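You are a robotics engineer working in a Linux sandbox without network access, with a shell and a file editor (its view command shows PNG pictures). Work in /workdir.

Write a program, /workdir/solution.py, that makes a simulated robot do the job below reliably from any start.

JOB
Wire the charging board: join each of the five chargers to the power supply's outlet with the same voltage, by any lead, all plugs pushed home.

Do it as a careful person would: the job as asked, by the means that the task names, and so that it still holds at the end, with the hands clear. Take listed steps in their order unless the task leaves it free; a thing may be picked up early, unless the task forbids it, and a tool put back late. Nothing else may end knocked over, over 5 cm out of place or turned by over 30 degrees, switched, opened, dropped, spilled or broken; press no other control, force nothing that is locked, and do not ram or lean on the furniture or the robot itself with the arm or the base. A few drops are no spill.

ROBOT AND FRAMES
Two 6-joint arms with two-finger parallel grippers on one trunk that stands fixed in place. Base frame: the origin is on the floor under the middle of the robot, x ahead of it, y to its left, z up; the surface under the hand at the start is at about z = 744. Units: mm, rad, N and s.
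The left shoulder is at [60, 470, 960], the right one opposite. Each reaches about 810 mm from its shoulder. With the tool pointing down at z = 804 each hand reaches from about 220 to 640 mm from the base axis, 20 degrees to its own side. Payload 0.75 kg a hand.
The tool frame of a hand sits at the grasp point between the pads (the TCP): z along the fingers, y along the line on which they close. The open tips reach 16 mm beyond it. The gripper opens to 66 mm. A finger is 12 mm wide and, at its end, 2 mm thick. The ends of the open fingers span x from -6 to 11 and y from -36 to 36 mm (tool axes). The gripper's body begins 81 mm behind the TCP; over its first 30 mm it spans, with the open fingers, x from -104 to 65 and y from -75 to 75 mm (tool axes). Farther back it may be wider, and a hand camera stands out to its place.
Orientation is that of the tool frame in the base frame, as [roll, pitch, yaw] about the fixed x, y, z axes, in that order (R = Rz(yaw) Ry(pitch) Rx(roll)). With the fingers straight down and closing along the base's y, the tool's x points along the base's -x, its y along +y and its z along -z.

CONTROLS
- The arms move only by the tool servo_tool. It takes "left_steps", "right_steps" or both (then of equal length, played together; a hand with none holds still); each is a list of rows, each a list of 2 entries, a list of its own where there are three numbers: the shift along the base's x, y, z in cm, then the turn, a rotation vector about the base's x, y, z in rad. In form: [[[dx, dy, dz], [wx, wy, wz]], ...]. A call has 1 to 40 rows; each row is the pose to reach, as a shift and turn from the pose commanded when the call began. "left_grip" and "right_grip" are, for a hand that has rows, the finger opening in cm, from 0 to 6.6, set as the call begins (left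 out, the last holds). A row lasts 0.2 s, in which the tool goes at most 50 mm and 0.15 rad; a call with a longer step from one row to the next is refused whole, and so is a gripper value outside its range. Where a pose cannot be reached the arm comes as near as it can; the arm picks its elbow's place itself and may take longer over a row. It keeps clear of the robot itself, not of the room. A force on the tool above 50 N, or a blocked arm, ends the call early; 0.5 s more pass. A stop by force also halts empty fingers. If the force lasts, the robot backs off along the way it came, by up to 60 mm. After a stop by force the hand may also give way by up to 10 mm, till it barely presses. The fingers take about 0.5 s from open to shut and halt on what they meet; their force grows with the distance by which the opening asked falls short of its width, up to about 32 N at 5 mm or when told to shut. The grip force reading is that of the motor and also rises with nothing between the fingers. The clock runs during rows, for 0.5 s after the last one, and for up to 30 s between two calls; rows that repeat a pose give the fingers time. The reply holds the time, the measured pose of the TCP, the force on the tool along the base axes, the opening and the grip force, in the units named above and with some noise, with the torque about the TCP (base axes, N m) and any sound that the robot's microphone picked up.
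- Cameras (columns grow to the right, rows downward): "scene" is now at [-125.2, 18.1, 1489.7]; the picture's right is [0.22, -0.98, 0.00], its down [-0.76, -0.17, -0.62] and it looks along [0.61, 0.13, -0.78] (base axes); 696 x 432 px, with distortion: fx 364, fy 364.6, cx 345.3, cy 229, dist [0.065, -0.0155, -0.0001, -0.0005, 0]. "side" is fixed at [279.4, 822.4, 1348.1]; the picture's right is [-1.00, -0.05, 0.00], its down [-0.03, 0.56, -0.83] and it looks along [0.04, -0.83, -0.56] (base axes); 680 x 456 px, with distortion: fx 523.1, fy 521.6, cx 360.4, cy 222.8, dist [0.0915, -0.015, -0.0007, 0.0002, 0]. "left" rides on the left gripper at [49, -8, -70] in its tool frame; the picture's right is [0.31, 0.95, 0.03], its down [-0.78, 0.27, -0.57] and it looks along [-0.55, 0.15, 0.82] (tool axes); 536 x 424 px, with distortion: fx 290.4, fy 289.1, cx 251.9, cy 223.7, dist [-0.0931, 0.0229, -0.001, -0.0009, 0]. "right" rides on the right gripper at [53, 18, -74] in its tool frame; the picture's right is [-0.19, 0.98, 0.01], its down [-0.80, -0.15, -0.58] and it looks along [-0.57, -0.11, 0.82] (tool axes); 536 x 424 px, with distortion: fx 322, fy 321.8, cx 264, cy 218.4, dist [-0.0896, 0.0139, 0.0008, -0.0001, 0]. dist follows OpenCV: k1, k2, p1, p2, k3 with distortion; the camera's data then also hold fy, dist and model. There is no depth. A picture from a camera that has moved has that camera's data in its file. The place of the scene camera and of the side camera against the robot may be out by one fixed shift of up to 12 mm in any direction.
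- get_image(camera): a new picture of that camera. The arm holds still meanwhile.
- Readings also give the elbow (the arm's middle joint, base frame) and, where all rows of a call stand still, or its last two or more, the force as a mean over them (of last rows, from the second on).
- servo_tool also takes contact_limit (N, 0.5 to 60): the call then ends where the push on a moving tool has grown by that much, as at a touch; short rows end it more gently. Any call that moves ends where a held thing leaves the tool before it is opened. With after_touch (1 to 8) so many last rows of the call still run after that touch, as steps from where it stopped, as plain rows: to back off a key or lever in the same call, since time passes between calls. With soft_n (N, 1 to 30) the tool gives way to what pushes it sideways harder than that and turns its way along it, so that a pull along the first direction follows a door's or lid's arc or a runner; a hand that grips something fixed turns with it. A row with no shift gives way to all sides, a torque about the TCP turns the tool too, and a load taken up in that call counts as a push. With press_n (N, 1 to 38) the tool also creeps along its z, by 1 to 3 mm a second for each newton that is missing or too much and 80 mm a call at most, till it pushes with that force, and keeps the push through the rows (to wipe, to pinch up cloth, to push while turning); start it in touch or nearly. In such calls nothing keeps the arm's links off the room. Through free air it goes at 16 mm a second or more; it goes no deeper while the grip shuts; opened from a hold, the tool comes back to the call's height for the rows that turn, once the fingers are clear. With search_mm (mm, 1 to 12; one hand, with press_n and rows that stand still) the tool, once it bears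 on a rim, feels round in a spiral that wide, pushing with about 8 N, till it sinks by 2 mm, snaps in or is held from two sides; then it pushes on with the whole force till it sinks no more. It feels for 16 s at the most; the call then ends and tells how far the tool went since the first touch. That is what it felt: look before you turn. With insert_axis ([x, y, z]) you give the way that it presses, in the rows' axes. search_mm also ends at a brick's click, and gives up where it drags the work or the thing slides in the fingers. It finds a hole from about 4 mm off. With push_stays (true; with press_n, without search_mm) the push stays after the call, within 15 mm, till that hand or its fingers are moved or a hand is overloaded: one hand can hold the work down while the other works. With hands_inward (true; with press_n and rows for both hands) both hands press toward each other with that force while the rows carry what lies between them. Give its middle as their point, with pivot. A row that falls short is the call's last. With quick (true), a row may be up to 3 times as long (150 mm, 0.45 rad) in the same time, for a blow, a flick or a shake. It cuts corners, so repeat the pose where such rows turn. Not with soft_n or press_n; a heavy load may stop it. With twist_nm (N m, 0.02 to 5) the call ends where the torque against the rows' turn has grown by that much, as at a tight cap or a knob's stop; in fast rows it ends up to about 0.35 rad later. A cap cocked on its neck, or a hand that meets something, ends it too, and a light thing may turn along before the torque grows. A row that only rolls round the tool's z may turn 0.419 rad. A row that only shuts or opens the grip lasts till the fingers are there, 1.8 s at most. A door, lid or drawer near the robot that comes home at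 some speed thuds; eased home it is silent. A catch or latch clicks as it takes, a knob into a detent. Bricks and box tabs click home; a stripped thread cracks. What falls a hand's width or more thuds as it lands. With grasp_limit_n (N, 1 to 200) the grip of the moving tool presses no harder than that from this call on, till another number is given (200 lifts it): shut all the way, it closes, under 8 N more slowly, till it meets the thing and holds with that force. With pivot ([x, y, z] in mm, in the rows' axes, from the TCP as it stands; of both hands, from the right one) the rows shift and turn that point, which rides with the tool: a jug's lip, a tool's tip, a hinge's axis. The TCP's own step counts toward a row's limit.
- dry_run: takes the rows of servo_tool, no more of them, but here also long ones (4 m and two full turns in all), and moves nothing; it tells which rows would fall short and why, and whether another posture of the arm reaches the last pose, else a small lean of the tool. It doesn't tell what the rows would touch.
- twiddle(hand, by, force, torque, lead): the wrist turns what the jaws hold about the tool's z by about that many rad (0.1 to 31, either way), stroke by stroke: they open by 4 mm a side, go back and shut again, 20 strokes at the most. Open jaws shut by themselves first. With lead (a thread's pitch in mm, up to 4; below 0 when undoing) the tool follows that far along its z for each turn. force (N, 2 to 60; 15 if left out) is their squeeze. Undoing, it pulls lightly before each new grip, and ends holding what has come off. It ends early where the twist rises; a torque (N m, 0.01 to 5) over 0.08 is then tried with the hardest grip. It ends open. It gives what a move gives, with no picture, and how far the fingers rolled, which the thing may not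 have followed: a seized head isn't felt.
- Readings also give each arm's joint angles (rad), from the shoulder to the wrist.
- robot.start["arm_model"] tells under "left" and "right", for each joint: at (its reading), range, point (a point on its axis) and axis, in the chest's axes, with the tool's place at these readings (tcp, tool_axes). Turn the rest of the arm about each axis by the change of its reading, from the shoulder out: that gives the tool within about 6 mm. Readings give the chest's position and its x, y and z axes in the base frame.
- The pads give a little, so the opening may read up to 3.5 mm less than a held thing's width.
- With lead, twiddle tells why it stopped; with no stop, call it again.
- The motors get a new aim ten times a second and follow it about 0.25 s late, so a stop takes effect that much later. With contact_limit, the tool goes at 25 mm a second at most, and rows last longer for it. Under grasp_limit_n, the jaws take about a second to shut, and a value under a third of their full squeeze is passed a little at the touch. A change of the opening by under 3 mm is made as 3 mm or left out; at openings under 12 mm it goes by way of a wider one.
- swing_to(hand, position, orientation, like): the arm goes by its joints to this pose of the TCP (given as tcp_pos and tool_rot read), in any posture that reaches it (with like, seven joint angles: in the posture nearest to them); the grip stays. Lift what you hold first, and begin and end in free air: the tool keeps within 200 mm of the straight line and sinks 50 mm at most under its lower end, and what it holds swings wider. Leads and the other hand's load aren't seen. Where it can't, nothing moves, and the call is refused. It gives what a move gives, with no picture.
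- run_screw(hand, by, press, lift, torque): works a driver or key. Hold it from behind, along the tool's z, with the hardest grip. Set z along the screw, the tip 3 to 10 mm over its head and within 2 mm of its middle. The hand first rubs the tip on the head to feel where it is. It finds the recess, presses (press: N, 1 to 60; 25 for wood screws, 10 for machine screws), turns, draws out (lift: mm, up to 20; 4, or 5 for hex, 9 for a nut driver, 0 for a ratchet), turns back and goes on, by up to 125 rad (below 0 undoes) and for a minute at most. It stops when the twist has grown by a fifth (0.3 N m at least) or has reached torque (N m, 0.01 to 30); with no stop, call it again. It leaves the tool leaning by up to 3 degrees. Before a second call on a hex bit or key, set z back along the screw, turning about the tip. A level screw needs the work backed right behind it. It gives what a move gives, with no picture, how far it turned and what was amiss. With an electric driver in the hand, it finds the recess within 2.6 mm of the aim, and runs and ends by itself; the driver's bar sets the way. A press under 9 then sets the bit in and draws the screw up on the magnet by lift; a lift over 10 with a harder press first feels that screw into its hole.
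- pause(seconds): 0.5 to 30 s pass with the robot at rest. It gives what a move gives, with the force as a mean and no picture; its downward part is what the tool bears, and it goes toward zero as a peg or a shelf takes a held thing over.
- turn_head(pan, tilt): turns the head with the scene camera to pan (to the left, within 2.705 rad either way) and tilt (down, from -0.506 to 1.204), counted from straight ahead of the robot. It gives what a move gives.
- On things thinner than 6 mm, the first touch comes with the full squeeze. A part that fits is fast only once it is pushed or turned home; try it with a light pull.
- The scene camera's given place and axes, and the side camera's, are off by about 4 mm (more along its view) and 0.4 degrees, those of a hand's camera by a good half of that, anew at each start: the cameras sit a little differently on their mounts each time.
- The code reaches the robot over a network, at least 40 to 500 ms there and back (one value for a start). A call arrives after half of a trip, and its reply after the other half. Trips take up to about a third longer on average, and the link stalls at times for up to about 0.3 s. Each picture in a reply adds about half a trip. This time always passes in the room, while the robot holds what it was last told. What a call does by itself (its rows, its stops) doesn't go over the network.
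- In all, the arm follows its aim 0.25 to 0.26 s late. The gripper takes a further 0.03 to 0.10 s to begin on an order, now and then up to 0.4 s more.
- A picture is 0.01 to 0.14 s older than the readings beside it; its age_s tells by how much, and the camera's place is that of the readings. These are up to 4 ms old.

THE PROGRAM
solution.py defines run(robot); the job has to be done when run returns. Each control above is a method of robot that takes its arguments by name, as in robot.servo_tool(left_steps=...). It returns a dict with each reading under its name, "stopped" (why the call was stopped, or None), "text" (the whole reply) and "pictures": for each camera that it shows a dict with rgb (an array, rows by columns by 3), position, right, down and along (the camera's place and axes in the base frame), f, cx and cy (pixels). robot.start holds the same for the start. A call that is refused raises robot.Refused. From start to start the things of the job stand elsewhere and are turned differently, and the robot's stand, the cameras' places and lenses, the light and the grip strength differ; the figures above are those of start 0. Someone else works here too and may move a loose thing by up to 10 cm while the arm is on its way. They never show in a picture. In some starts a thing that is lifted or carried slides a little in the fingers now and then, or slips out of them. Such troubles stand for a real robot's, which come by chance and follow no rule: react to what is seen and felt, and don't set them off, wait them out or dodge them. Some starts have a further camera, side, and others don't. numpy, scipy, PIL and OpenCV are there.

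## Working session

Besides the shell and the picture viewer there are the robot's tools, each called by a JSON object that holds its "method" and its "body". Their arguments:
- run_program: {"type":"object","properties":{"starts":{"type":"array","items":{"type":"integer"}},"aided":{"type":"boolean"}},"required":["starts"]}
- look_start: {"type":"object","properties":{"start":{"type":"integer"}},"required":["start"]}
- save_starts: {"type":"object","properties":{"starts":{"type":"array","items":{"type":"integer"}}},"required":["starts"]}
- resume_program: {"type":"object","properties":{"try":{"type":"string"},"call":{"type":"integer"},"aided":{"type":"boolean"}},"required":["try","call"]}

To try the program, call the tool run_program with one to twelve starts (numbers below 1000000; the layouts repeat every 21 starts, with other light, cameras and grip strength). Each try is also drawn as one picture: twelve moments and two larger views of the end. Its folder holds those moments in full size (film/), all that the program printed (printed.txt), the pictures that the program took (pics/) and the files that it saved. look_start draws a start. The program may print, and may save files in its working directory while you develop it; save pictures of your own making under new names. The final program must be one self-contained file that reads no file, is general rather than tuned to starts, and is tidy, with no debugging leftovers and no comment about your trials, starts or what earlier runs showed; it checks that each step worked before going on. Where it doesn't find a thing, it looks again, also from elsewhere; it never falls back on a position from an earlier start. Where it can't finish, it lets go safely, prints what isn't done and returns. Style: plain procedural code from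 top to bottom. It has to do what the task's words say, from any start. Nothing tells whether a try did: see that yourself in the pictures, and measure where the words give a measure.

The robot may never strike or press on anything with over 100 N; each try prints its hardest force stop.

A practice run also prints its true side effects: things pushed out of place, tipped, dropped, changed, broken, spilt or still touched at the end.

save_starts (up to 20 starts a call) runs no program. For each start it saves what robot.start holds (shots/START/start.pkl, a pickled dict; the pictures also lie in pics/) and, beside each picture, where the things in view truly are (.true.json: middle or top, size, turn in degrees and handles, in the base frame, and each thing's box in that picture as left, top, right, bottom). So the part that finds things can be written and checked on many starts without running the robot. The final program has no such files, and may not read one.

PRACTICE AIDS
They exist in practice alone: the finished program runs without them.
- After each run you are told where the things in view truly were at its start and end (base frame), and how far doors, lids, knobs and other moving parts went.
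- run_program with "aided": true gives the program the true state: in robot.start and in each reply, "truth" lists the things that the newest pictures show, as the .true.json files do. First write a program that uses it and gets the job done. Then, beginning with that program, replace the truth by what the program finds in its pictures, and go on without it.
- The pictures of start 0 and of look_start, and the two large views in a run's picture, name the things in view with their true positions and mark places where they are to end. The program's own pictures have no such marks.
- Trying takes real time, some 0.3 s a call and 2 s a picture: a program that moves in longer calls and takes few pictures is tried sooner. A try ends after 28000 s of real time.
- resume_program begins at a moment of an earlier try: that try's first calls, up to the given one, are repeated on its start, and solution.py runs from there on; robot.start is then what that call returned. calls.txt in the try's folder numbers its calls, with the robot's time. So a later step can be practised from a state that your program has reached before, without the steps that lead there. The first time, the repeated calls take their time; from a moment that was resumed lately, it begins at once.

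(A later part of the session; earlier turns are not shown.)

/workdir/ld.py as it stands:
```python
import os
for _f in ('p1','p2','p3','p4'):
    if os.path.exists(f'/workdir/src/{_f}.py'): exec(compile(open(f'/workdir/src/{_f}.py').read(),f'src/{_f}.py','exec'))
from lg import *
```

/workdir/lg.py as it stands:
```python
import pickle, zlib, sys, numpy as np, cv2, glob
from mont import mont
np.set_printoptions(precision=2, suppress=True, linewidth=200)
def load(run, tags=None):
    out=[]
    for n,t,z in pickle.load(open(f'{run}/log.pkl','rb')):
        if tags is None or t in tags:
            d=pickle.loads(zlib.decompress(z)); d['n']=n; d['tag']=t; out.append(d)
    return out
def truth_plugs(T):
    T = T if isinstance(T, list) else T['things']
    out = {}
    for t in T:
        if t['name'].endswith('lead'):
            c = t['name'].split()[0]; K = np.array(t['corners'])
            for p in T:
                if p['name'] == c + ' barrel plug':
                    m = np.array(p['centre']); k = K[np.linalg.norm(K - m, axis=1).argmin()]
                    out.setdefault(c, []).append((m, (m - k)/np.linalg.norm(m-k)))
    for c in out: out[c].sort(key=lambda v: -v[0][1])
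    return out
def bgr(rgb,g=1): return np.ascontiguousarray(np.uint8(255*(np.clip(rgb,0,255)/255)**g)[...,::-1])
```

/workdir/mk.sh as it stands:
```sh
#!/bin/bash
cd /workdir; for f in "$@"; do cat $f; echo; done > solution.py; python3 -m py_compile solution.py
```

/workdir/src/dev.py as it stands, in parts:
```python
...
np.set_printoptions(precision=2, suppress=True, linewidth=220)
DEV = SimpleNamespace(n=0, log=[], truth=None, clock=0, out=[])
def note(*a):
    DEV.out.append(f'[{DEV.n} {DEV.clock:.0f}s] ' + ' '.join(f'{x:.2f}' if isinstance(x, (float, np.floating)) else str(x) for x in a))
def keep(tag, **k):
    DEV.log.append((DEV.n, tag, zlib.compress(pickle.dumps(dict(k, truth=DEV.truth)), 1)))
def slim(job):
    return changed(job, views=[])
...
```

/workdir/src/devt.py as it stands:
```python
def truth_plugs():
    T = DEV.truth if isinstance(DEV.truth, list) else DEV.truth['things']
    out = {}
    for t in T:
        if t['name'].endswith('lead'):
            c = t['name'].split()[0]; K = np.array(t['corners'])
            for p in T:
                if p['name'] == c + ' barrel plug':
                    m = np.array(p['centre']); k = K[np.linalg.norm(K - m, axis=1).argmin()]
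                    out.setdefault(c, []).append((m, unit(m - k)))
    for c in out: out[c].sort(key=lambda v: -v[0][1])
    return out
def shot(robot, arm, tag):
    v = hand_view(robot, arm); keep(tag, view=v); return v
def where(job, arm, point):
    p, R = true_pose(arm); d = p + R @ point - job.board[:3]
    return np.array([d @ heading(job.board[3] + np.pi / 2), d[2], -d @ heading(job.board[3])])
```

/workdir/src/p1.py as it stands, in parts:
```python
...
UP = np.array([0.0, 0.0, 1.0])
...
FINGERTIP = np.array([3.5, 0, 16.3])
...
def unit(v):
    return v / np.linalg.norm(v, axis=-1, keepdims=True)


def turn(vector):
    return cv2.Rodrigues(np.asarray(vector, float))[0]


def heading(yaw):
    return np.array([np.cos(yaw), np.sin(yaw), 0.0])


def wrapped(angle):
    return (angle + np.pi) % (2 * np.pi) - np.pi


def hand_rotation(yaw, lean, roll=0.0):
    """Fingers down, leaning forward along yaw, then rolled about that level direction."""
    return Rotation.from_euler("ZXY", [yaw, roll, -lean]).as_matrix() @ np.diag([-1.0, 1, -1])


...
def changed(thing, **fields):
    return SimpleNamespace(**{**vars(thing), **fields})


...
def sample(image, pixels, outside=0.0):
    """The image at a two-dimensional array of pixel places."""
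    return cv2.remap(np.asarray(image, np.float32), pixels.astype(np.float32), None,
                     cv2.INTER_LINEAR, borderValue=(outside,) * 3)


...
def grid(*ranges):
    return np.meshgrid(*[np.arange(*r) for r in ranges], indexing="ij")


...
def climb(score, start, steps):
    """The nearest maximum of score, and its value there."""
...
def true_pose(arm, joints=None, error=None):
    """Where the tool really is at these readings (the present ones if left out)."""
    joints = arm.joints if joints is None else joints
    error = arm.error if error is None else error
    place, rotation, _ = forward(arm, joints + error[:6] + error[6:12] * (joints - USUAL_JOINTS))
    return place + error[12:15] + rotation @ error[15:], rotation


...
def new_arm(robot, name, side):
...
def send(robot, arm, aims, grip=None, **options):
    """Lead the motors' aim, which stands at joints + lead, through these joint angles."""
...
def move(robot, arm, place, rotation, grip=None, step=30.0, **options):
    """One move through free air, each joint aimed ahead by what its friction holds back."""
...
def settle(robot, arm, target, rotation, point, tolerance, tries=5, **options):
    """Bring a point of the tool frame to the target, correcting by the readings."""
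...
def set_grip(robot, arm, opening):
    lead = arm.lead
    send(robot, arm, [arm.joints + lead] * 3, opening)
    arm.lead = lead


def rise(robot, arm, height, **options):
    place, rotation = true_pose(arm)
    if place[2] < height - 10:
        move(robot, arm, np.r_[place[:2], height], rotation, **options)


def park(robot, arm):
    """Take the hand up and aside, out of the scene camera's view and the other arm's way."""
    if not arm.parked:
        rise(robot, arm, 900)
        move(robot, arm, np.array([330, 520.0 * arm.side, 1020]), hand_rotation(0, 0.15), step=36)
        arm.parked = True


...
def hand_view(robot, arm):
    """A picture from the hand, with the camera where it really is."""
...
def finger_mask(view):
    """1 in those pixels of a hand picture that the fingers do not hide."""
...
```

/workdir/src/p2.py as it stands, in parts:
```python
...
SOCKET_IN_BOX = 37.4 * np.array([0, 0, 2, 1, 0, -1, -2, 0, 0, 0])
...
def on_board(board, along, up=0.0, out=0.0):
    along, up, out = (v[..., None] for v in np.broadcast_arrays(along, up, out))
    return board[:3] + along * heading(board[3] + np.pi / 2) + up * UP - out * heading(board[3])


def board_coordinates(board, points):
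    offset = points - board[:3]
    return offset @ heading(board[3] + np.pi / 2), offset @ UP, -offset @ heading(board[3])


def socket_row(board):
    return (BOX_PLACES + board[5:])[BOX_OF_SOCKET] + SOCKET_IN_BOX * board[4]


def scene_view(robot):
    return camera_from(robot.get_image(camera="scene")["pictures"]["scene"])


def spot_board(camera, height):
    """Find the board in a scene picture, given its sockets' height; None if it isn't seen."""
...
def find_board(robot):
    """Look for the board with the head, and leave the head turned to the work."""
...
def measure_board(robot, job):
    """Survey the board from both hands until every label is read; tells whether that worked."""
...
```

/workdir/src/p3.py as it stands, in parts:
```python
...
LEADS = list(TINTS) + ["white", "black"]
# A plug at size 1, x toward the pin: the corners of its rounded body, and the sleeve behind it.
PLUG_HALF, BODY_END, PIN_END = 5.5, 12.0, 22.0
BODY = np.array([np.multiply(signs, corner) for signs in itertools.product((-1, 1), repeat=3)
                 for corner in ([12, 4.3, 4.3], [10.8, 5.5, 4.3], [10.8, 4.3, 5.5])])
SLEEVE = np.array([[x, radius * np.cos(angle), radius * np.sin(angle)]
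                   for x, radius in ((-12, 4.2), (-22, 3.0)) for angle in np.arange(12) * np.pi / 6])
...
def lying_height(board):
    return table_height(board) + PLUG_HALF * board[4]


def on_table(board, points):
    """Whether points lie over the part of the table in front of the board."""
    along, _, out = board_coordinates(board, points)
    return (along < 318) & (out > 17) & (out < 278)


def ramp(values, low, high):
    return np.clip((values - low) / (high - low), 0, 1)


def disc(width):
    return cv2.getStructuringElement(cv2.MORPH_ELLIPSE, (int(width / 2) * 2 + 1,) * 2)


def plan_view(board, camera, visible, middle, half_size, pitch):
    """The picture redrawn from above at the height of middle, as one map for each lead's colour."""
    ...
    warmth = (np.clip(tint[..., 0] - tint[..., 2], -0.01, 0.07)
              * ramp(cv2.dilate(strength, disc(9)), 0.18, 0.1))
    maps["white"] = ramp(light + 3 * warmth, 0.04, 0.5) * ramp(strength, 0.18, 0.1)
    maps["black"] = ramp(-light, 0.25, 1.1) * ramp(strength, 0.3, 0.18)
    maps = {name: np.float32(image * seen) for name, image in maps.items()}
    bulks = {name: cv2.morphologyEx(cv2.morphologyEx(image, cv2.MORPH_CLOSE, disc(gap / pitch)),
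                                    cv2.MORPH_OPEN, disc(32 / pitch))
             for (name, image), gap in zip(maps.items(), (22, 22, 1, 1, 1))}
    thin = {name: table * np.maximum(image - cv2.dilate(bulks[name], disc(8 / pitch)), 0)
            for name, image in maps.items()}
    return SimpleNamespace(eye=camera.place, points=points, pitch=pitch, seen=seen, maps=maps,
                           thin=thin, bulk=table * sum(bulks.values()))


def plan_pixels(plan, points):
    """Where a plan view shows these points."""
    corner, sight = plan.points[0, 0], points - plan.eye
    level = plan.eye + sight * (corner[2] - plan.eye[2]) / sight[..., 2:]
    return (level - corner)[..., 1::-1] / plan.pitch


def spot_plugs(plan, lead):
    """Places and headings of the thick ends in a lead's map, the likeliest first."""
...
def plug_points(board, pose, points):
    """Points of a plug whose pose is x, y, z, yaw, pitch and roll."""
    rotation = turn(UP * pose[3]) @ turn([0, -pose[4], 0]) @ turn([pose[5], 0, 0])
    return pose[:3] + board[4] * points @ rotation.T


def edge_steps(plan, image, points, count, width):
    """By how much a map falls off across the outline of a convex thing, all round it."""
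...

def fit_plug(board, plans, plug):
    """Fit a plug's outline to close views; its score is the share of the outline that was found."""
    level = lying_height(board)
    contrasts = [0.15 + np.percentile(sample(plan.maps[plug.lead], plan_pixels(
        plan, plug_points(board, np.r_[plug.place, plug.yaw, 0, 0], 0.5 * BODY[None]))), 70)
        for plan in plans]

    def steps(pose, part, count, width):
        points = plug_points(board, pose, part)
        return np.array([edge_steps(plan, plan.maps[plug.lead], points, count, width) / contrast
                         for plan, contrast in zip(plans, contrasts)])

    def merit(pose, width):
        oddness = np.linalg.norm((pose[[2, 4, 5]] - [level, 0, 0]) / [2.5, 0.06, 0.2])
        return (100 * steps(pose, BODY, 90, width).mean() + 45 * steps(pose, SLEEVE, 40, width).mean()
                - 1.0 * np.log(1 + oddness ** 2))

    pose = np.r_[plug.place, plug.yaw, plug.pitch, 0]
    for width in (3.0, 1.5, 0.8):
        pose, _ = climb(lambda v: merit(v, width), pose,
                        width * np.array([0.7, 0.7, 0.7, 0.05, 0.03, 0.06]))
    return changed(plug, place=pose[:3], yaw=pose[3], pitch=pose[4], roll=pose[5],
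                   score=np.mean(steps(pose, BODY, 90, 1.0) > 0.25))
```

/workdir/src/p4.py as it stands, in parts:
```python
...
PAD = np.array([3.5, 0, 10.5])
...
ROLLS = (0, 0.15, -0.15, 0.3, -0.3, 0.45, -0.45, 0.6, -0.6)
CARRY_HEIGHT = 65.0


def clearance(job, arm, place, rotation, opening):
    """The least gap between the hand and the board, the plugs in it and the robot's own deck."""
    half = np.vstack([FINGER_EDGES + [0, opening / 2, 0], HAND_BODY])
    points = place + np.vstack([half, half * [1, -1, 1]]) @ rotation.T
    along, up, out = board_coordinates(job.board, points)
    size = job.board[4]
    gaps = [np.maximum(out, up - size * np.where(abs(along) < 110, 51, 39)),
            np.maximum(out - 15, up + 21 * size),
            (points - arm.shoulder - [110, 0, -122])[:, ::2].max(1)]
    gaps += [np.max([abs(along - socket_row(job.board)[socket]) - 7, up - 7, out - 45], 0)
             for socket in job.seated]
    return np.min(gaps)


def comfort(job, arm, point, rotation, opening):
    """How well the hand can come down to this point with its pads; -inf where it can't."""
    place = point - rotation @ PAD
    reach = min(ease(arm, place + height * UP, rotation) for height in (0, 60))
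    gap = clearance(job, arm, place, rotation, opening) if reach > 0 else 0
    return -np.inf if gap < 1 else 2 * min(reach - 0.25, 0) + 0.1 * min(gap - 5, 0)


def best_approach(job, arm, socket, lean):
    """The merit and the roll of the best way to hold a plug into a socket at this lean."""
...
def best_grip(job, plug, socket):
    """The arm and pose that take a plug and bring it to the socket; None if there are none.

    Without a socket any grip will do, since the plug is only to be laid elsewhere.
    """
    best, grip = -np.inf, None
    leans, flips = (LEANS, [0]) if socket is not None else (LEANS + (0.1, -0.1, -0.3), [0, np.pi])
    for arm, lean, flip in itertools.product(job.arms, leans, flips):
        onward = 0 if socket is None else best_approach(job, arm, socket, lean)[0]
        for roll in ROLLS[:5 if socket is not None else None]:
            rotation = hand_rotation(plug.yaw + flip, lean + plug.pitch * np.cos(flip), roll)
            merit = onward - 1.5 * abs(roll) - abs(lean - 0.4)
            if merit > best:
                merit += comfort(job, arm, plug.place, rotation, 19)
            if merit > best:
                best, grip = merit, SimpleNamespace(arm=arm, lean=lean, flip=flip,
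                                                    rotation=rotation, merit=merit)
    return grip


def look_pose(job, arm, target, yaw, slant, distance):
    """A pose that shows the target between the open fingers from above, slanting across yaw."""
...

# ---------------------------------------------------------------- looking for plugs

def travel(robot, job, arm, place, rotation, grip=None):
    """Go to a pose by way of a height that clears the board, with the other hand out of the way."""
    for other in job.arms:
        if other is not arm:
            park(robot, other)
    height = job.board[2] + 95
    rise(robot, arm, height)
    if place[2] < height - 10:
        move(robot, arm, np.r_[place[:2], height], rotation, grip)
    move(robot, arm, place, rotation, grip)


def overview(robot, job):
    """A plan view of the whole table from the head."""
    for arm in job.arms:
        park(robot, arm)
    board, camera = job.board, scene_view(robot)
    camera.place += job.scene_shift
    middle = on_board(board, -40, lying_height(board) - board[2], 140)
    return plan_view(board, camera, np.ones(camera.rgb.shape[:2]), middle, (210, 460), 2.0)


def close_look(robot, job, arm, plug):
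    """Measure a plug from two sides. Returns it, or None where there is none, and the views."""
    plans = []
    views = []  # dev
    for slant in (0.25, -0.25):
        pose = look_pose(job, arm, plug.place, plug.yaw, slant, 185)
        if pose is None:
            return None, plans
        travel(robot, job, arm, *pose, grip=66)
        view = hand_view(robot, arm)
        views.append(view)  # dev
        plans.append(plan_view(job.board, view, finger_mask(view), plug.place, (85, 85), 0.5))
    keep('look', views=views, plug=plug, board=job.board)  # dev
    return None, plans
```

View /workdir/v/m.png

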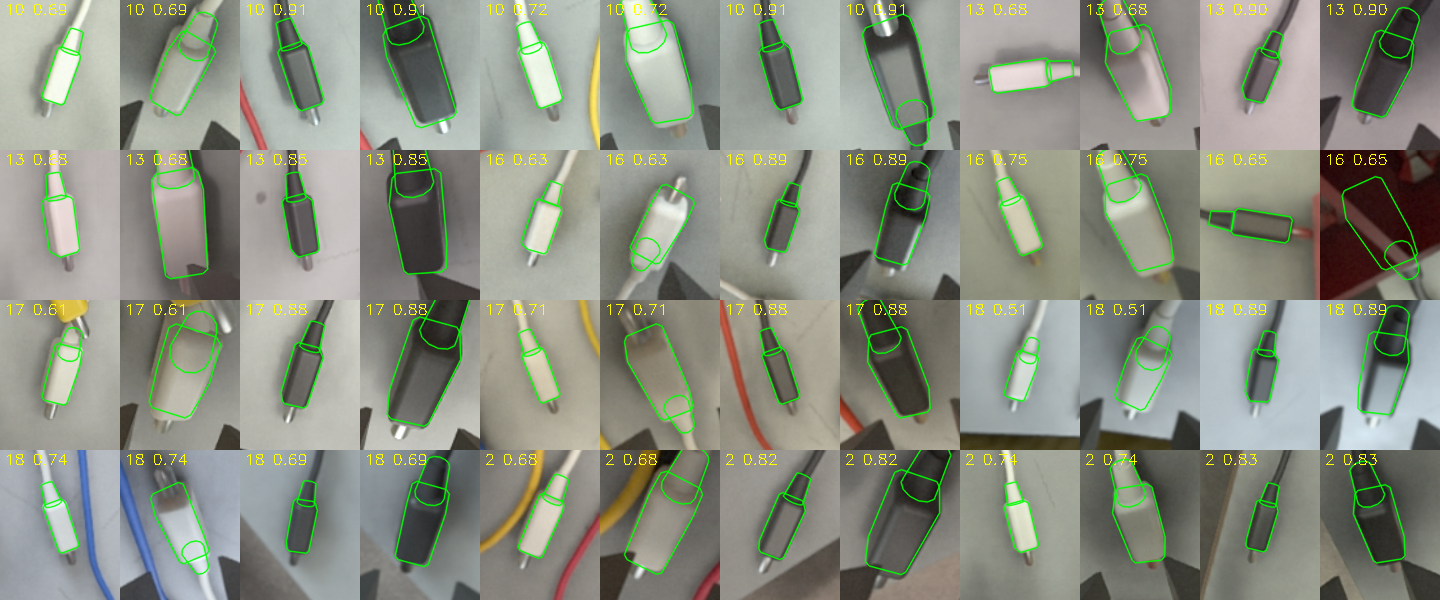

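```bash
cd /workdir && python3 - <<'E'
s=open('/workdir/src/p3.py').read()
a=s.index('def fit_plug'); 
s=s[:a]+'''def fit_plug(board, plans, plug):
    """Fit a plug's outline to close views; its score tells how much of it they bear out."""
    def outline(pose, width, measure):
        parts = (plug_points(board, pose, BODY), 90), (plug_points(board, pose, SLEEVE), 40)
        return np.mean([np.concatenate([measure(plan, points, count, width) for points, count in parts])
                        for plan in plans])

    def by_map(plan, *where):
        return edge_steps(plan, plan.maps[plug.lead], *where)

    def by_colour(plan, *where):
        step = np.linalg.norm(edge_steps(plan, plan.colours, *where), axis=1)
        return step / (step + SAT) + MIX * by_map(plan, *where)

    def oddness(pose):
        return PRI * np.log1p(np.sum(((pose[[2, 4, 5]] - [lying_height(board), 0, 0]) / [2, 0.04, 0.1]) ** 2))

    pose = np.r_[plug.place, plug.yaw, 0, 0]
    for width, measure, tilt in ((3.0, by_map, 0), (1.5, by_map, 0), (1.0, by_colour, 1), (0.6, by_colour, 1)):
        pose, _ = climb(lambda v: 100 * outline(v, width, measure) - oddness(v), pose,
                        width * np.array([0.8, 0.8, 0.8, 0.05, 0.04 * tilt, 0.08 * tilt]))
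    core = plug_points(board, pose, BODY * np.linspace(0.1, 0.7, 4)[:, None, None])
    filled = np.mean([sample(plan.maps[plug.lead], plan_pixels(plan, core)) > 0.25 for plan in plans])
    return changed(plug, place=pose[:3], yaw=pose[3], pitch=pose[4], roll=pose[5],
                   score=filled * outline(pose, 1.0, by_colour))


'''
s=s.replace("return SimpleNamespace(eye=camera.place, points=points, pitch=pitch, seen=seen, maps=maps,\n                           thin=thin,","return SimpleNamespace(eye=camera.place, points=points, pitch=pitch, seen=seen, maps=maps,\n                           colours=np.float32(np.dstack([light, 3 * tint[..., ::2]])), thin=thin,")
open('/workdir/src/p3.py','w').write(s)
E
cat > g8.py <<'E'
import ld
from ld import *
D=[]
for r in sorted(glob.glob('runs/011_*')):
    for d in load(r,['look']):
        b=d['board']; q=d['plug']; c=q.place
        d['plans']=[plan_view(b,v,finger_mask(v),c,(85,85),.5) for v in d['views']]
        d['C']=[p for p in spot_plugs(d['plans'][0],q.lead) if np.linalg.norm(p.place-c)<30][0]; D.append(d)
for ld.SAT,ld.MIX,ld.PRI in [(.15,.3,1),(.3,.3,1),(.15,0,1),(.3,0,1),(.3,0,.5),(.15,.15,1.5)]:
    R={}
    for d in D:
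        q=d['plug']; p=fit_plug(d['board'],d['plans'],d['C'])
        R.setdefault(q.lead if q.dz<1.5 else 'up',[]).append([p.place[2]-q.place[2]-q.dz,np.degrees(p.pitch),np.degrees(p.roll),p.score])
    print(ld.SAT,ld.MIX,ld.PRI)
    for k,v in R.items():
        v=np.array(v); print('   ',k,*( (v,) if k=='up' else (np.sqrt((v[:,:3]**2).mean(0)),abs(v[:,:3]).max(0),v[:,3].min().round(2))))
E
python3 g8.py | tr -d '\n' | sed 's/\]\]/]]\n/g'
```

```text
0.15 0.3 1    white [0.83 0.54 2.6 ] [1.46 1.15 4.22] 0.66    black [0.76 0.63 1.47] [1.45 1.54 2.87] 0.54    yellow [0.75 0.65 1.08] [1.35 1.69 2.39] 1.04    up [[ -0.64   1.43 -12.78   0.77] [  0.41   3.04   2.22   1.13]]
0.3 0.3 1    white [0.87 0.41 2.7 ] [1.59 0.76 4.33] 0.51    black [0.78 0.69 1.85] [1.58 1.51 3.46] 0.46    yellow [0.74 0.75 1.18] [1.37 1.88 2.62] 0.95    up [[ -0.67   1.   -12.54   0.62] [  0.46   3.69   2.38   1.07]]
0.15 0 1    white [0.78 0.29 1.01] [1.7  0.64 2.  ] 0.56    black [0.61 0.45 0.64] [1.08 0.82 1.3 ] 0.45    yellow [0.56 0.52 1.03] [1.18 1.28 2.99] 0.87    up [[ -0.48   1.02 -10.12   0.67] [ -0.25   2.06   0.89   0.92]]
0.3 0 1    white [0.8  0.34 1.23] [1.75 0.84 2.23] 0.41    black [0.69 0.47 0.76] [1.4  0.91 1.71] 0.36    yellow [0.65 0.51 1.17] [1.33 1.24 2.73] 0.78    up [[ -0.47   1.24 -10.23   0.52] [  0.02   1.25   1.97   0.86]]
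0.3 0 0.5    white [0.89 0.56 1.95] [2.03 1.22 3.92] 0.41    black [0.77 1.06 1.47] [1.51 2.28 2.76] 0.37    yellow [0.78 1.21 1.82] [1.38 3.08 5.04] 0.78    up [[ -0.36   1.5  -10.87   0.52] [ -0.03   3.06   1.26   0.86]]
0.15 0.15 1.5    white [0.75 0.23 1.31] [1.43 0.44 2.4 ] 0.61    black [0.58 0.38 0.82] [1.03 0.75 1.67] 0.49    yellow [0.62 0.38 0.86] [1.25 0.92 2.41] 0.95    up [[ -0.56   0.88 -10.52   0.72] [  0.12   1.72   2.78   1.02]]
```

```bash
cd /workdir && python3 - <<'E'
s=open('src/p3.py').read()
s=s.replace("step / (step + SAT) + MIX * by_map","step / (step + 0.15) + 0.1 * by_map").replace("return PRI * np.log1p","return np.log1p")
s+='''def trace_lead(board, plans, plug):
    """Places on the plug's body and on the cable behind it where the fingers might take hold."""
    axis = heading(plug.yaw) * np.cos(plug.pitch) + UP * np.sin(plug.pitch)
    holds = [changed(plug, place=plug.place - behind * axis, behind=behind, half=PLUG_HALF * board[4])
             for behind in (1, 3.5, -1.5, 6)]
    place, yaw = plug.place - PIN_END * board[4] * axis, plug.yaw
    for behind in range(30, 130, 8):
        bends = np.linspace(-0.6, 0.6, 25)
        rays = place - np.array([np.outer(np.arange(4, 18), heading(yaw + bend)) for bend in bends])
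        cover = np.mean([sample(cv2.GaussianBlur(plan.maps[plug.lead], (0, 0), 3),
                                plan_pixels(plan, rays)).mean(1) for plan in plans], 0)
        best = (cover * np.cos(bends / 2)).argmax()
        if cover[best] < 0.1:
            break
        place, yaw = rays[best, 4], yaw + bends[best]
        if cover[best] > 0.3:
            holds.append(changed(plug, place=np.r_[place[:2], lying_height(board)], yaw=yaw, pitch=0.0,
                                 behind=behind, half=CABLE_HALF))
    return holds


def finger_room(plans, hold):
    """The free width to the right and to the left of a hold."""
    aside, ahead = grid((1, 12, 0.5), (-8, 7, 1.0))
    room = []
    for side in (-1, 1):
        points = (hold.place + ahead[..., None] * heading(hold.yaw)
                  + side * (hold.half + aside[..., None]) * heading(hold.yaw + np.pi / 2))
        taken = np.max([sample(image, plan_pixels(plan, points)) * ((lead != hold.lead) | (aside > 5))
                        for plan in plans for lead, image in plan.maps.items()], 0) > 0.55
        room.append(aside[taken.sum(1) > 1, 0].min(initial=12))
    return np.array(room)


'''
s=s.replace("PLUG_HALF, BODY_END, PIN_END = 5.5, 12.0, 22.0","PLUG_HALF, CABLE_HALF, BODY_END, PIN_END = 5.5, 2.4, 12.0, 22.0")
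s=s.replace('''    thin = {name: table * np.maximum(image - cv2.dilate(bulks[name], disc(8 / pitch)), 0)
            for name, image in maps.items()}
''','''    boxes = table & (bulks["red"] + bulks["yellow"] > 0.5)
    thin = {name: (table & ~boxes) * np.maximum(image - cv2.dilate(bulks[name], disc(8 / pitch)), 0)
            for name, image in maps.items()}
''').replace("bulk=table * sum(bulks.values()))","boxes=boxes)")
open('src/p3.py','w').write(s)

s=open('src/p4.py').read()
s=s[:s.index('# ---------------------------------------------------------------- looking for plugs')]
s=s.replace('''    return np.min(gaps)
''','''    beside = sample(job.box_distance, plan_pixels(job.plan, points[None] * [1, 1, 0]
                                                  + UP * lying_height(job.board)), 99)[0]
    return min(np.min(gaps), 4 + 0.2 * np.maximum(beside, up - 8).min())
''').replace("merit = onward - 1.5 * abs(roll) - abs(lean - 0.4)","merit = onward - 1.5 * abs(roll) - abs(lean - 0.4) - 0.1 * flip").replace("CARRY_HEIGHT = 65.0\n","")
s=s.replace("The least gap between the hand and the board, the plugs in it and the robot's own deck.","The least gap from the hand to the board, its plugs, the robot's deck and loose boxes.")
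s+='''# ---------------------------------------------------------------- looking for plugs

def travel(robot, job, arm, place, rotation, grip=None):
    """Go to a pose by way of a height that clears the board, with the other hand out of the way."""
    for other in job.arms:
        if other is not arm:
            park(robot, other)
    height = job.board[2] + 85
    rise(robot, arm, height)
    if place[2] < height - 10:
        move(robot, arm, np.r_[place[:2], height], rotation, grip)
        move(robot, arm, place, rotation, step=12)
    else:
        move(robot, arm, place, rotation, grip)


def overview(robot, job):
    """Draw a new plan of the whole table from the head's picture."""
    for arm in job.arms:
        park(robot, arm)
    board, camera = job.board, scene_view(robot)
    camera.place += job.scene_shift
    middle = on_board(board, -40, lying_height(board) - board[2], 140)
    job.plan = plan_view(board, camera, np.ones(camera.rgb.shape[:2]), middle, (210, 460), 2.0)
    job.box_distance = 2 * (ndimage.distance_transform_edt(~job.plan.boxes)
                            - ndimage.distance_transform_edt(job.plan.boxes))
    keep('scene', view=camera, board=board, seated=dict(job.seated))  # dev


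def hand_plan(robot, job, arm, pose, middle, half_size, pitch):
    travel(robot, job, arm, *pose, grip=66)
    view = hand_view(robot, arm)
    DEV.views.append(view)  # dev
    return plan_view(job.board, view, finger_mask(view), middle, (half_size,) * 2, pitch)


def sweep_table(robot, job, leads):
    """Look for plugs with the hand cameras, all over the table."""
    plugs, board = [], job.board
    for along, out in itertools.product((230, 70, -90, -270), (80, 210)):
        target = on_board(board, along, lying_height(board) - board[2], out)
        arm = job.arms[int(target[1] < 0)]
        pose = look_pose(job, arm, target, board[3], 0, 270)
        plan = pose and hand_plan(robot, job, arm, pose, target, 150, 1.0)
        if plan:
            plugs += [plug for lead in leads for plug in spot_plugs(plan, lead)[:2]
                      if fit_plug(board, [plan], plug).score > 0.4]
    return plugs


def close_look(robot, job, arm, plug):
    """Measure a plug from two sides. Returns it, or None where there is none, and the views."""
    plans = []
    DEV.views = []  # dev
    for slant in (0.25, -0.25):
        pose = look_pose(job, arm, plug.place - 15 * heading(plug.yaw), plug.yaw, slant, 185)
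        plans.append(pose and hand_plan(robot, job, arm, pose, plug.place, 100, 0.5))
    plans = [plan for plan in plans if plan]
    near = [next((other for other in spot_plugs(plan, plug.lead)
                  if np.linalg.norm(other.place - plug.place) < 45), plug) for plan in plans]
    fits = [fit_plug(job.board, plans, other) for other in near]
    best = max(fits, key=lambda fit: fit.score, default=None)
    keep('look', views=DEV.views, plug=plug, board=job.board, fit=best)  # dev
    if best: note('fit', best.score, 'moved', best.place - plug.place, 'dyaw', wrapped(best.yaw - plug.yaw), 'pitch', best.pitch)  # dev
    return best if best and best.score > 0.35 else None, plans


# ---------------------------------------------------------------- handling a plug

def choose_hold(job, plans, plug, socket):
    """Where and how to take a lead: by its plug for the socket, else so as to lay it out anew."""
    holds = trace_lead(job.board, plans, plug)
    for hold in holds:
        hold.room = finger_room(plans, hold)
        hold.merit = (0.4 * min(*hold.room, 7) - 0.015 * abs(hold.behind - 1)
                      - 2 * sum(np.linalg.norm(hold.place - place) < 7 for place in job.fumbles))
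    holds.sort(key=lambda hold: -hold.merit)
    for hold in holds:
        if hold.half > CABLE_HALF and hold.merit > 0.9 and abs(plug.pitch) < 0.3:
            hold.grip, hold.direct = best_grip(job, hold, socket), True
            if hold.grip:
                return hold
    for hold in holds:
        hold.grip, hold.direct = best_grip(job, hold, None), False
    return max((hold for hold in holds if hold.grip), key=lambda hold: hold.merit + hold.grip.merit,
               default=None)


def holding(arm, hold):
    return -3 < arm.opening - 2 * hold.half < 0.7


def let_go(robot, arm, opening):
    """Open the fingers a little, without pushing on anything, and draw them out lengthwise."""
    send(robot, arm, [arm.joints])
    set_grip(robot, arm, opening)
    place, rotation = true_pose(arm)
    move(robot, arm, place - 45 * rotation[:, 2], rotation, step=10)


def pick_up(robot, job, plug, hold):
    """Take hold and lift. Notes in hold how the plug sits in the hand; tells whether it does."""
    arm, rotation = hold.grip.arm, hold.grip.rotation
    gaps = np.clip(hold.room - 3.5, 1.7, 4.5)
    middle = hold.place + (gaps[1] - gaps[0]) / 2 * heading(hold.yaw + np.pi / 2)
    opening = max(2 * hold.half + gaps.sum(), 12)
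    upward = unit(UP - rotation[2, 1] * rotation[:, 1])
    travel(robot, job, arm, middle + 95 * upward - rotation @ PAD, rotation, opening)
    settle(robot, arm, middle + 16 * upward, rotation, PAD, 0.3 * gaps.min() + 0.3, step=12)
    if not arm.stopped:
        move(robot, arm, middle - rotation @ PAD, rotation, step=4, contact_limit=9)
    set_grip(robot, arm, 0)
    place, facing = true_pose(arm)
    hold.centre = facing.T @ (plug.place - place) * [1, 0, 1]
    hold.axis = unit(facing.T @ (heading(plug.yaw) + np.tan(plug.pitch) * UP) * [1, 0, 1])
    note('closed', arm.opening, hold.centre, 'lateral', (facing.T @ (middle - place))[1], arm.force)  # dev
    if arm.opening < 1.5:
        let_go(robot, arm, opening)
        return False
    hold.direct &= holding(arm, hold) and hold.centre[2] < FINGERTIP[2]
    back = (10 if hold.direct else 30) * heading(hold.yaw)
    if clearance(job, arm, place + 8 * upward - back, rotation, arm.opening) < 2:
        back = 0
    move(robot, arm, place + 8 * upward - back, rotation, step=8)
    move(robot, arm, place + 95 * upward - back, rotation, step=20)
    hold.direct &= holding(arm, hold)
    keep('held', view=hand_view(robot, arm))  # dev
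    return arm.opening > 1.5


def free_spot(job, plug, hold, socket):
    """The hand's pose for laying a plug on bare table from where it can be taken to its socket."""
    board, plan, arm = job.board, job.plan, hold.grip.arm
    others = np.max([image for lead, image in plan.maps.items() if lead != plug.lead], 0)
    space = plan.pitch * ndimage.distance_transform_edt((others < 0.18) & on_table(board, plan.points))
    along, out = (v.ravel() for v in grid((-290, 280, 15.0), (55, 240, 15.0)))
    places = on_board(board, along, lying_height(board) - board[2], out)
    moved = np.linalg.norm(places - plug.place, axis=1)
    merit = -abs(moved - 50) / 120
    for seat in (seat for seat, lead in job.seated.items() if lead == plug.lead):
        merit -= np.maximum(np.hypot(along - socket_row(board)[seat], out - 40) - 330, 0) / 15
    options = []
    for swing in (0, 0.5, -0.5, 1.0, -1.0, 1.6, -1.6):
        line = places[:, None] + np.outer([-25, -10, 5, 20], heading(plug.yaw + swing))
        bare = np.minimum(sample(space, plan_pixels(plan, line)).min(1), 28) / 12
        options += zip(merit + bare - 0.5 * abs(swing), itertools.repeat(swing), places)
    for purpose in (socket, None):
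        for _, swing, place in sorted(options, key=lambda option: -option[0])[:1500]:
            point = place + turn(UP * swing) @ (hold.place - plug.place) * [1, 1, 0]
            rotation = hand_rotation(hold.yaw + swing + hold.grip.flip, hold.grip.lean)
            if comfort(job, arm, point, rotation, 24) > -0.4:
                grip = best_grip(job, changed(plug, place=place, yaw=plug.yaw + swing, pitch=0), purpose)
                if grip and grip.merit > -0.7:
                    note('lay at', np.array(board_coordinates(board, place)), swing)  # dev
                    return point - rotation @ PAD, rotation
    return hold.place - hold.grip.rotation @ PAD, hold.grip.rotation


def lay_down(robot, job, plug, hold, socket):
    arm = hold.grip.arm
    place, rotation = free_spot(job, plug, hold, socket)
    travel(robot, job, arm, place + 20 * UP, rotation)
    move(robot, arm, place + UP, rotation, step=4, contact_limit=9)
    let_go(robot, arm, max(arm.opening + 10, 20))


def plug_in(robot, job, hold, socket):
    """Bring the held plug to a socket and push it home; tells whether it snapped in."""
    arm, board = hold.grip.arm, job.board
    along = socket_row(board)[socket]
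    tip = hold.centre + PIN_END * board[4] * hold.axis
    rotation = hand_rotation(board[3], np.arcsin(hold.axis[2]),
                             best_approach(job, arm, socket, hold.grip.lean)[1])
    travel(robot, job, arm, on_board(board, along, 0, 16) - rotation @ tip, rotation)
    for force, width in ((26, 5), (36, 8)):
        if not holding(arm, hold):
            break
        settle(robot, arm, on_board(board, along, 0, 4), rotation, tip, 0.9)
        note('front', where(job, arm, tip) - [along, 0, 0], arm.opening, arm.force); keep('front', view=hand_view(robot, arm))  # dev
        reply = send(robot, arm, [arm.joints + arm.lead] * 3, press_n=force, search_mm=width,
                     insert_axis=heading(board[3]).tolist())
        place, facing = true_pose(arm)
        depth = -board_coordinates(board, place + facing @ tip)[2]
        note('pushed', where(job, arm, tip) - [along, 0, 0], arm.opening, arm.force)  # dev
        if "heard: snap" in reply["text"] and depth > 4:
            let_go(robot, arm, 17 * board[4])
            keep('after', view=hand_view(robot, arm), socket=socket, lead=hold.lead, board=board)  # dev
            return True
        keep('failed', view=hand_view(robot, arm))  # dev
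        move(robot, arm, place - (depth + 16) * heading(board[3]), rotation, step=6)
    return False


# ---------------------------------------------------------------- the job

def next_socket(job, lead):
    """The socket that this lead's next plug goes to: a charger first, then its outlet."""
    for charger, outlet in job.pairs:
        ends = job.seated.get(charger), job.seated.get(outlet)
        if lead in ends:
            return None if all(ends) else outlet if ends[0] else charger
    return next(charger for charger, outlet in job.pairs
                if charger not in job.seated and outlet not in job.seated)


def choose_plug(job, plugs):
    """The plug to go for next, and how often there was no luck at that spot."""
    best, choice = -np.inf, (None, 1)
    row = socket_row(job.board)
    for plug in plugs:
        along, _, out = board_coordinates(job.board, plug.place)
        seats = [row[seat] for seat, lead in job.seated.items() if lead == plug.lead]
        if any(not 55 < np.hypot(along - seat, out) < 500 for seat in seats):
            continue
        misses = sum(other.lead == plug.lead and np.linalg.norm(other.place - plug.place) < 20
                     for other in job.misses)
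        rival = max(other.score for other in plugs if other.lead == plug.lead)
        merit = (4 * min(plug.score / rival, 0.75) + 2 * min(plug.score, 0.5) + 1.0 * len(seats)
                 - 1.5 * misses - out / 250 - abs(along - row[next_socket(job, plug.lead)]) / 400
                 - ramp(-along, 360, 420))
        if merit > best:
            best, choice = merit, (plug, misses)
    return choice


def handle_plug(robot, job, spotted):
    """Plug in a spotted plug, or at least lay it out better; tells whether either was done."""
    socket = next_socket(job, spotted.lead)
    note('---- PLUG', spotted.lead, 'to', socket, np.array(board_coordinates(job.board, spotted.place)), 'yaw', wrapped(spotted.yaw), 'score', spotted.score)  # dev
    grip = best_grip(job, spotted, socket)
    plug, plans = close_look(robot, job, grip.arm if grip else job.arms[int(spotted.place[1] < 0)], spotted)
    hold = plug and choose_hold(job, plans, plug, socket)
    if not hold:
        return False
    note('hold', hold.grip.arm.name, 'direct', hold.direct, 'behind', hold.behind, 'room', hold.room, 'lean', hold.grip.lean, 'roll', np.arcsin(hold.grip.rotation[2, 1]), 'flip', hold.grip.flip, 'merit', hold.grip.merit)  # dev
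    arm = hold.grip.arm
    if not pick_up(robot, job, plug, hold):
        job.fumbles.append(hold.place)
        return False
    if hold.direct and plug_in(robot, job, hold, socket):
        job.seated[socket] = plug.lead
        note('SEATED', socket)  # dev
    elif arm.opening > 1.5:
        lay_down(robot, job, plug, hold, socket)
    return True


def wire_board(robot, job):
    job.pairs.sort(key=lambda pair: abs(SOCKET_IN_BOX[pair[1]]))
    spotted = spot_board(scene_view(robot), job.board[2])
    job.scene_shift = np.zeros(3) if spotted is None else job.board[:3] - spotted[:3]
    note('board', job.board[:5], 'shift', job.scene_shift, [len(v.marks) for v in job.views]); keep('cal', job=slim(job))  # dev
    for _ in range(24):
        leads = [lead for lead in LEADS if next_socket(job, lead) is not None]
        if not leads:
            break
        overview(robot, job)
        plugs = [plug for lead in leads for plug in spot_plugs(job.plan, lead)[:4]]
        plug, misses = choose_plug(job, plugs)
        if misses:
            note('sweep')  # dev
            plug, _ = choose_plug(job, plugs + sweep_table(robot, job, leads))
        if plug and not handle_plug(robot, job, plug):
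            job.misses.append(plug)
    overview(robot, job)


def run(robot):
    job = SimpleNamespace(arms=[new_arm(robot, "left", 1), new_arm(robot, "right", -1)],
                          pairs=[], seated={}, misses=[], fumbles=[])
    for arm in job.arms:
        park(robot, arm)
    job.first_board = find_board(robot)
    if job.first_board is None or not measure_board(robot, job):
        print("Not done: the board and its labels could not be made out; nothing is wired.")
        return
    wire_board(robot, job)
    print(sorted(job.seated.items()))
'''
open('src/p4.py','w').write(s)
E
sed -i 's/DEV = SimpleNamespace(n=0,/DEV = SimpleNamespace(views=[], n=0,/' src/dev.py
./mk.sh src/p1.py src/p2.py src/p3.py src/p4.py src/devt.py src/dev.py
```

```text
(no output)
```

{"method": "run_program", "body": {"starts": [0,13], "aided": true}}

```text
start 0: the program ran to its end; ended at 1562 s after 852 calls; force stops 1, the hardest at 50 N; side effects: none; picture: runs/012_start0/film.png
truly, at the start (base frame, mm): black lead middle [324.0, 22.0, 747.0]; black barrel plug middle [289.0, 219.0, 750.0], turned -37.0 degrees; black barrel plug middle [309.0, -176.0, 750.0], turned -121.0 degrees; red lead middle [381.0, 137.0, 747.0]; red barrel plug middle [389.0, 356.0, 750.0], turned -7.0 degrees; red barrel plug middle [382.0, -81.0, 750.0], turned 26.0 degrees; white lead middle [423.0, 122.0, 747.0]; white barrel plug middle [422.0, 341.0, 750.0], turned -166.0 degrees; white barrel plug middle [424.0, -97.0, 750.0], turned 25.0 degrees; blue lead middle [383.0, 150.0, 748.0]; blue barrel plug middle [332.0, 360.0, 750.0], turned -117.0 degrees; blue barrel plug middle [404.0, -63.0, 750.0], turned -76.0 degrees; yellow lead middle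 [442.0, 3.0, 747.0]; yellow barrel plug middle [474.0, 217.0, 750.0], turned -151.0 degrees; yellow barrel plug middle [399.0, -208.0, 750.0], turned -27.0 degrees; insert box middle [301.0, -313.0, 765.0], turned -87.0 degrees
truly, at the end (base frame, mm): black lead middle [401.0, 33.0, 763.0]; black barrel plug middle [502.0, 141.0, 780.0], turned -30.0 degrees; black barrel plug middle [501.0, -84.0, 779.0], turned 77.0 degrees; red lead middle [401.0, 110.0, 761.0]; red barrel plug middle [503.0, 226.0, 779.0], turned -111.0 degrees; red barrel plug middle [502.0, -8.0, 778.0], turned -92.0 degrees; white lead middle [413.0, 169.0, 760.0]; white barrel plug middle [503.0, 316.0, 778.0], turned -135.0 degrees; white barrel plug middle [502.0, 66.0, 779.0], turned -106.0 degrees; blue lead middle [415.0, -82.0, 761.0]; blue barrel plug middle [503.0, 29.0, 779.0], turned 93.0 degrees; blue barrel plug middle [501.0, -234.0, 779.0], turned 144.0 degrees; yellow lead middle [412.0, -25.0, 761.0]; yellow barrel plug middle [503.0, 104.0, 779.0], turned 89.0 degrees; yellow barrel plug middle [501.0, -158.0, 778.0], turned 153.0 degrees; left case latch middle [543.0, -568.0, 986.0], turned to 85.0 degrees (shut 0.0, open 85.0)
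truly, parts that move: left case latch turns from 0 (shut) to 85 (open) degrees: 85 at the start, 85 to 85 on the way, 85 at the end
[(0, 'white'), (1, 'red'), (2, 'black'), (3, 'yellow'), (4, 'white'), (5, 'blue'), (6, 'red'), (7, 'black'), (8, 'yellow'), (9, 'blue')]

start 13: the program ran to its end; ended at 1442 s after 717 calls; force stops 4, the hardest at 64 N; side effects: none; picture: runs/012_start13/film.png
truly, at the start (base frame, mm): black lead middle [300.0, 34.0, 750.0]; black barrel plug middle [359.0, 236.0, 752.0], turned 138.0 degrees; black barrel plug middle [347.0, -157.0, 753.0], turned -60.0 degrees; red lead middle [329.0, -72.0, 749.0]; red barrel plug middle [358.0, 141.0, 752.0], turned -45.0 degrees; red barrel plug middle [283.0, -285.0, 752.0], turned 38.0 degrees; white lead middle [432.0, -170.0, 751.0]; white barrel plug middle [474.0, 39.0, 753.0], turned 69.0 degrees; white barrel plug middle [461.0, -380.0, 752.0], turned 99.0 degrees; blue lead middle [401.0, -28.0, 751.0]; blue barrel plug middle [417.0, 178.0, 753.0], turned 152.0 degrees; blue barrel plug middle [453.0, -233.0, 754.0], turned -72.0 degrees; yellow lead middle [434.0, -125.0, 750.0]; yellow barrel plug middle [422.0, 68.0, 752.0], turned -164.0 degrees; yellow barrel plug middle [378.0, -312.0, 753.0], turned -180.0 degrees; insert box middle [307.0, -372.0, 767.0], turned -109.0 degrees
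truly, at the end (base frame, mm): black lead middle [300.0, 34.0, 750.0]; black barrel plug middle [359.0, 236.0, 752.0], turned 130.0 degrees; black barrel plug middle [347.0, -157.0, 753.0], turned -60.0 degrees; red lead middle [319.0, -69.0, 749.0]; red barrel plug middle [339.0, 149.0, 752.0], turned -109.0 degrees; red barrel plug middle [283.0, -285.0, 752.0], turned 42.0 degrees; white lead middle [396.0, 116.0, 756.0]; white barrel plug middle [539.0, 210.0, 781.0], turned -118.0 degrees; white barrel plug middle [406.0, -63.0, 752.0], turned -57.0 degrees; blue lead middle [327.0, 41.0, 755.0]; blue barrel plug middle [388.0, 193.0, 755.0], turned -139.0 degrees; blue barrel plug middle [451.0, -48.0, 755.0], turned 0.0 degrees; yellow lead middle [432.0, -133.0, 750.0]; yellow barrel plug middle [435.0, 69.0, 752.0], turned -175.0 degrees; yellow barrel plug middle [375.0, -327.0, 752.0], turned -163.0 degrees; square spindle middle [347.0, 430.0, 768.0], turned -94.0 degrees
[(0, 'white')]
```

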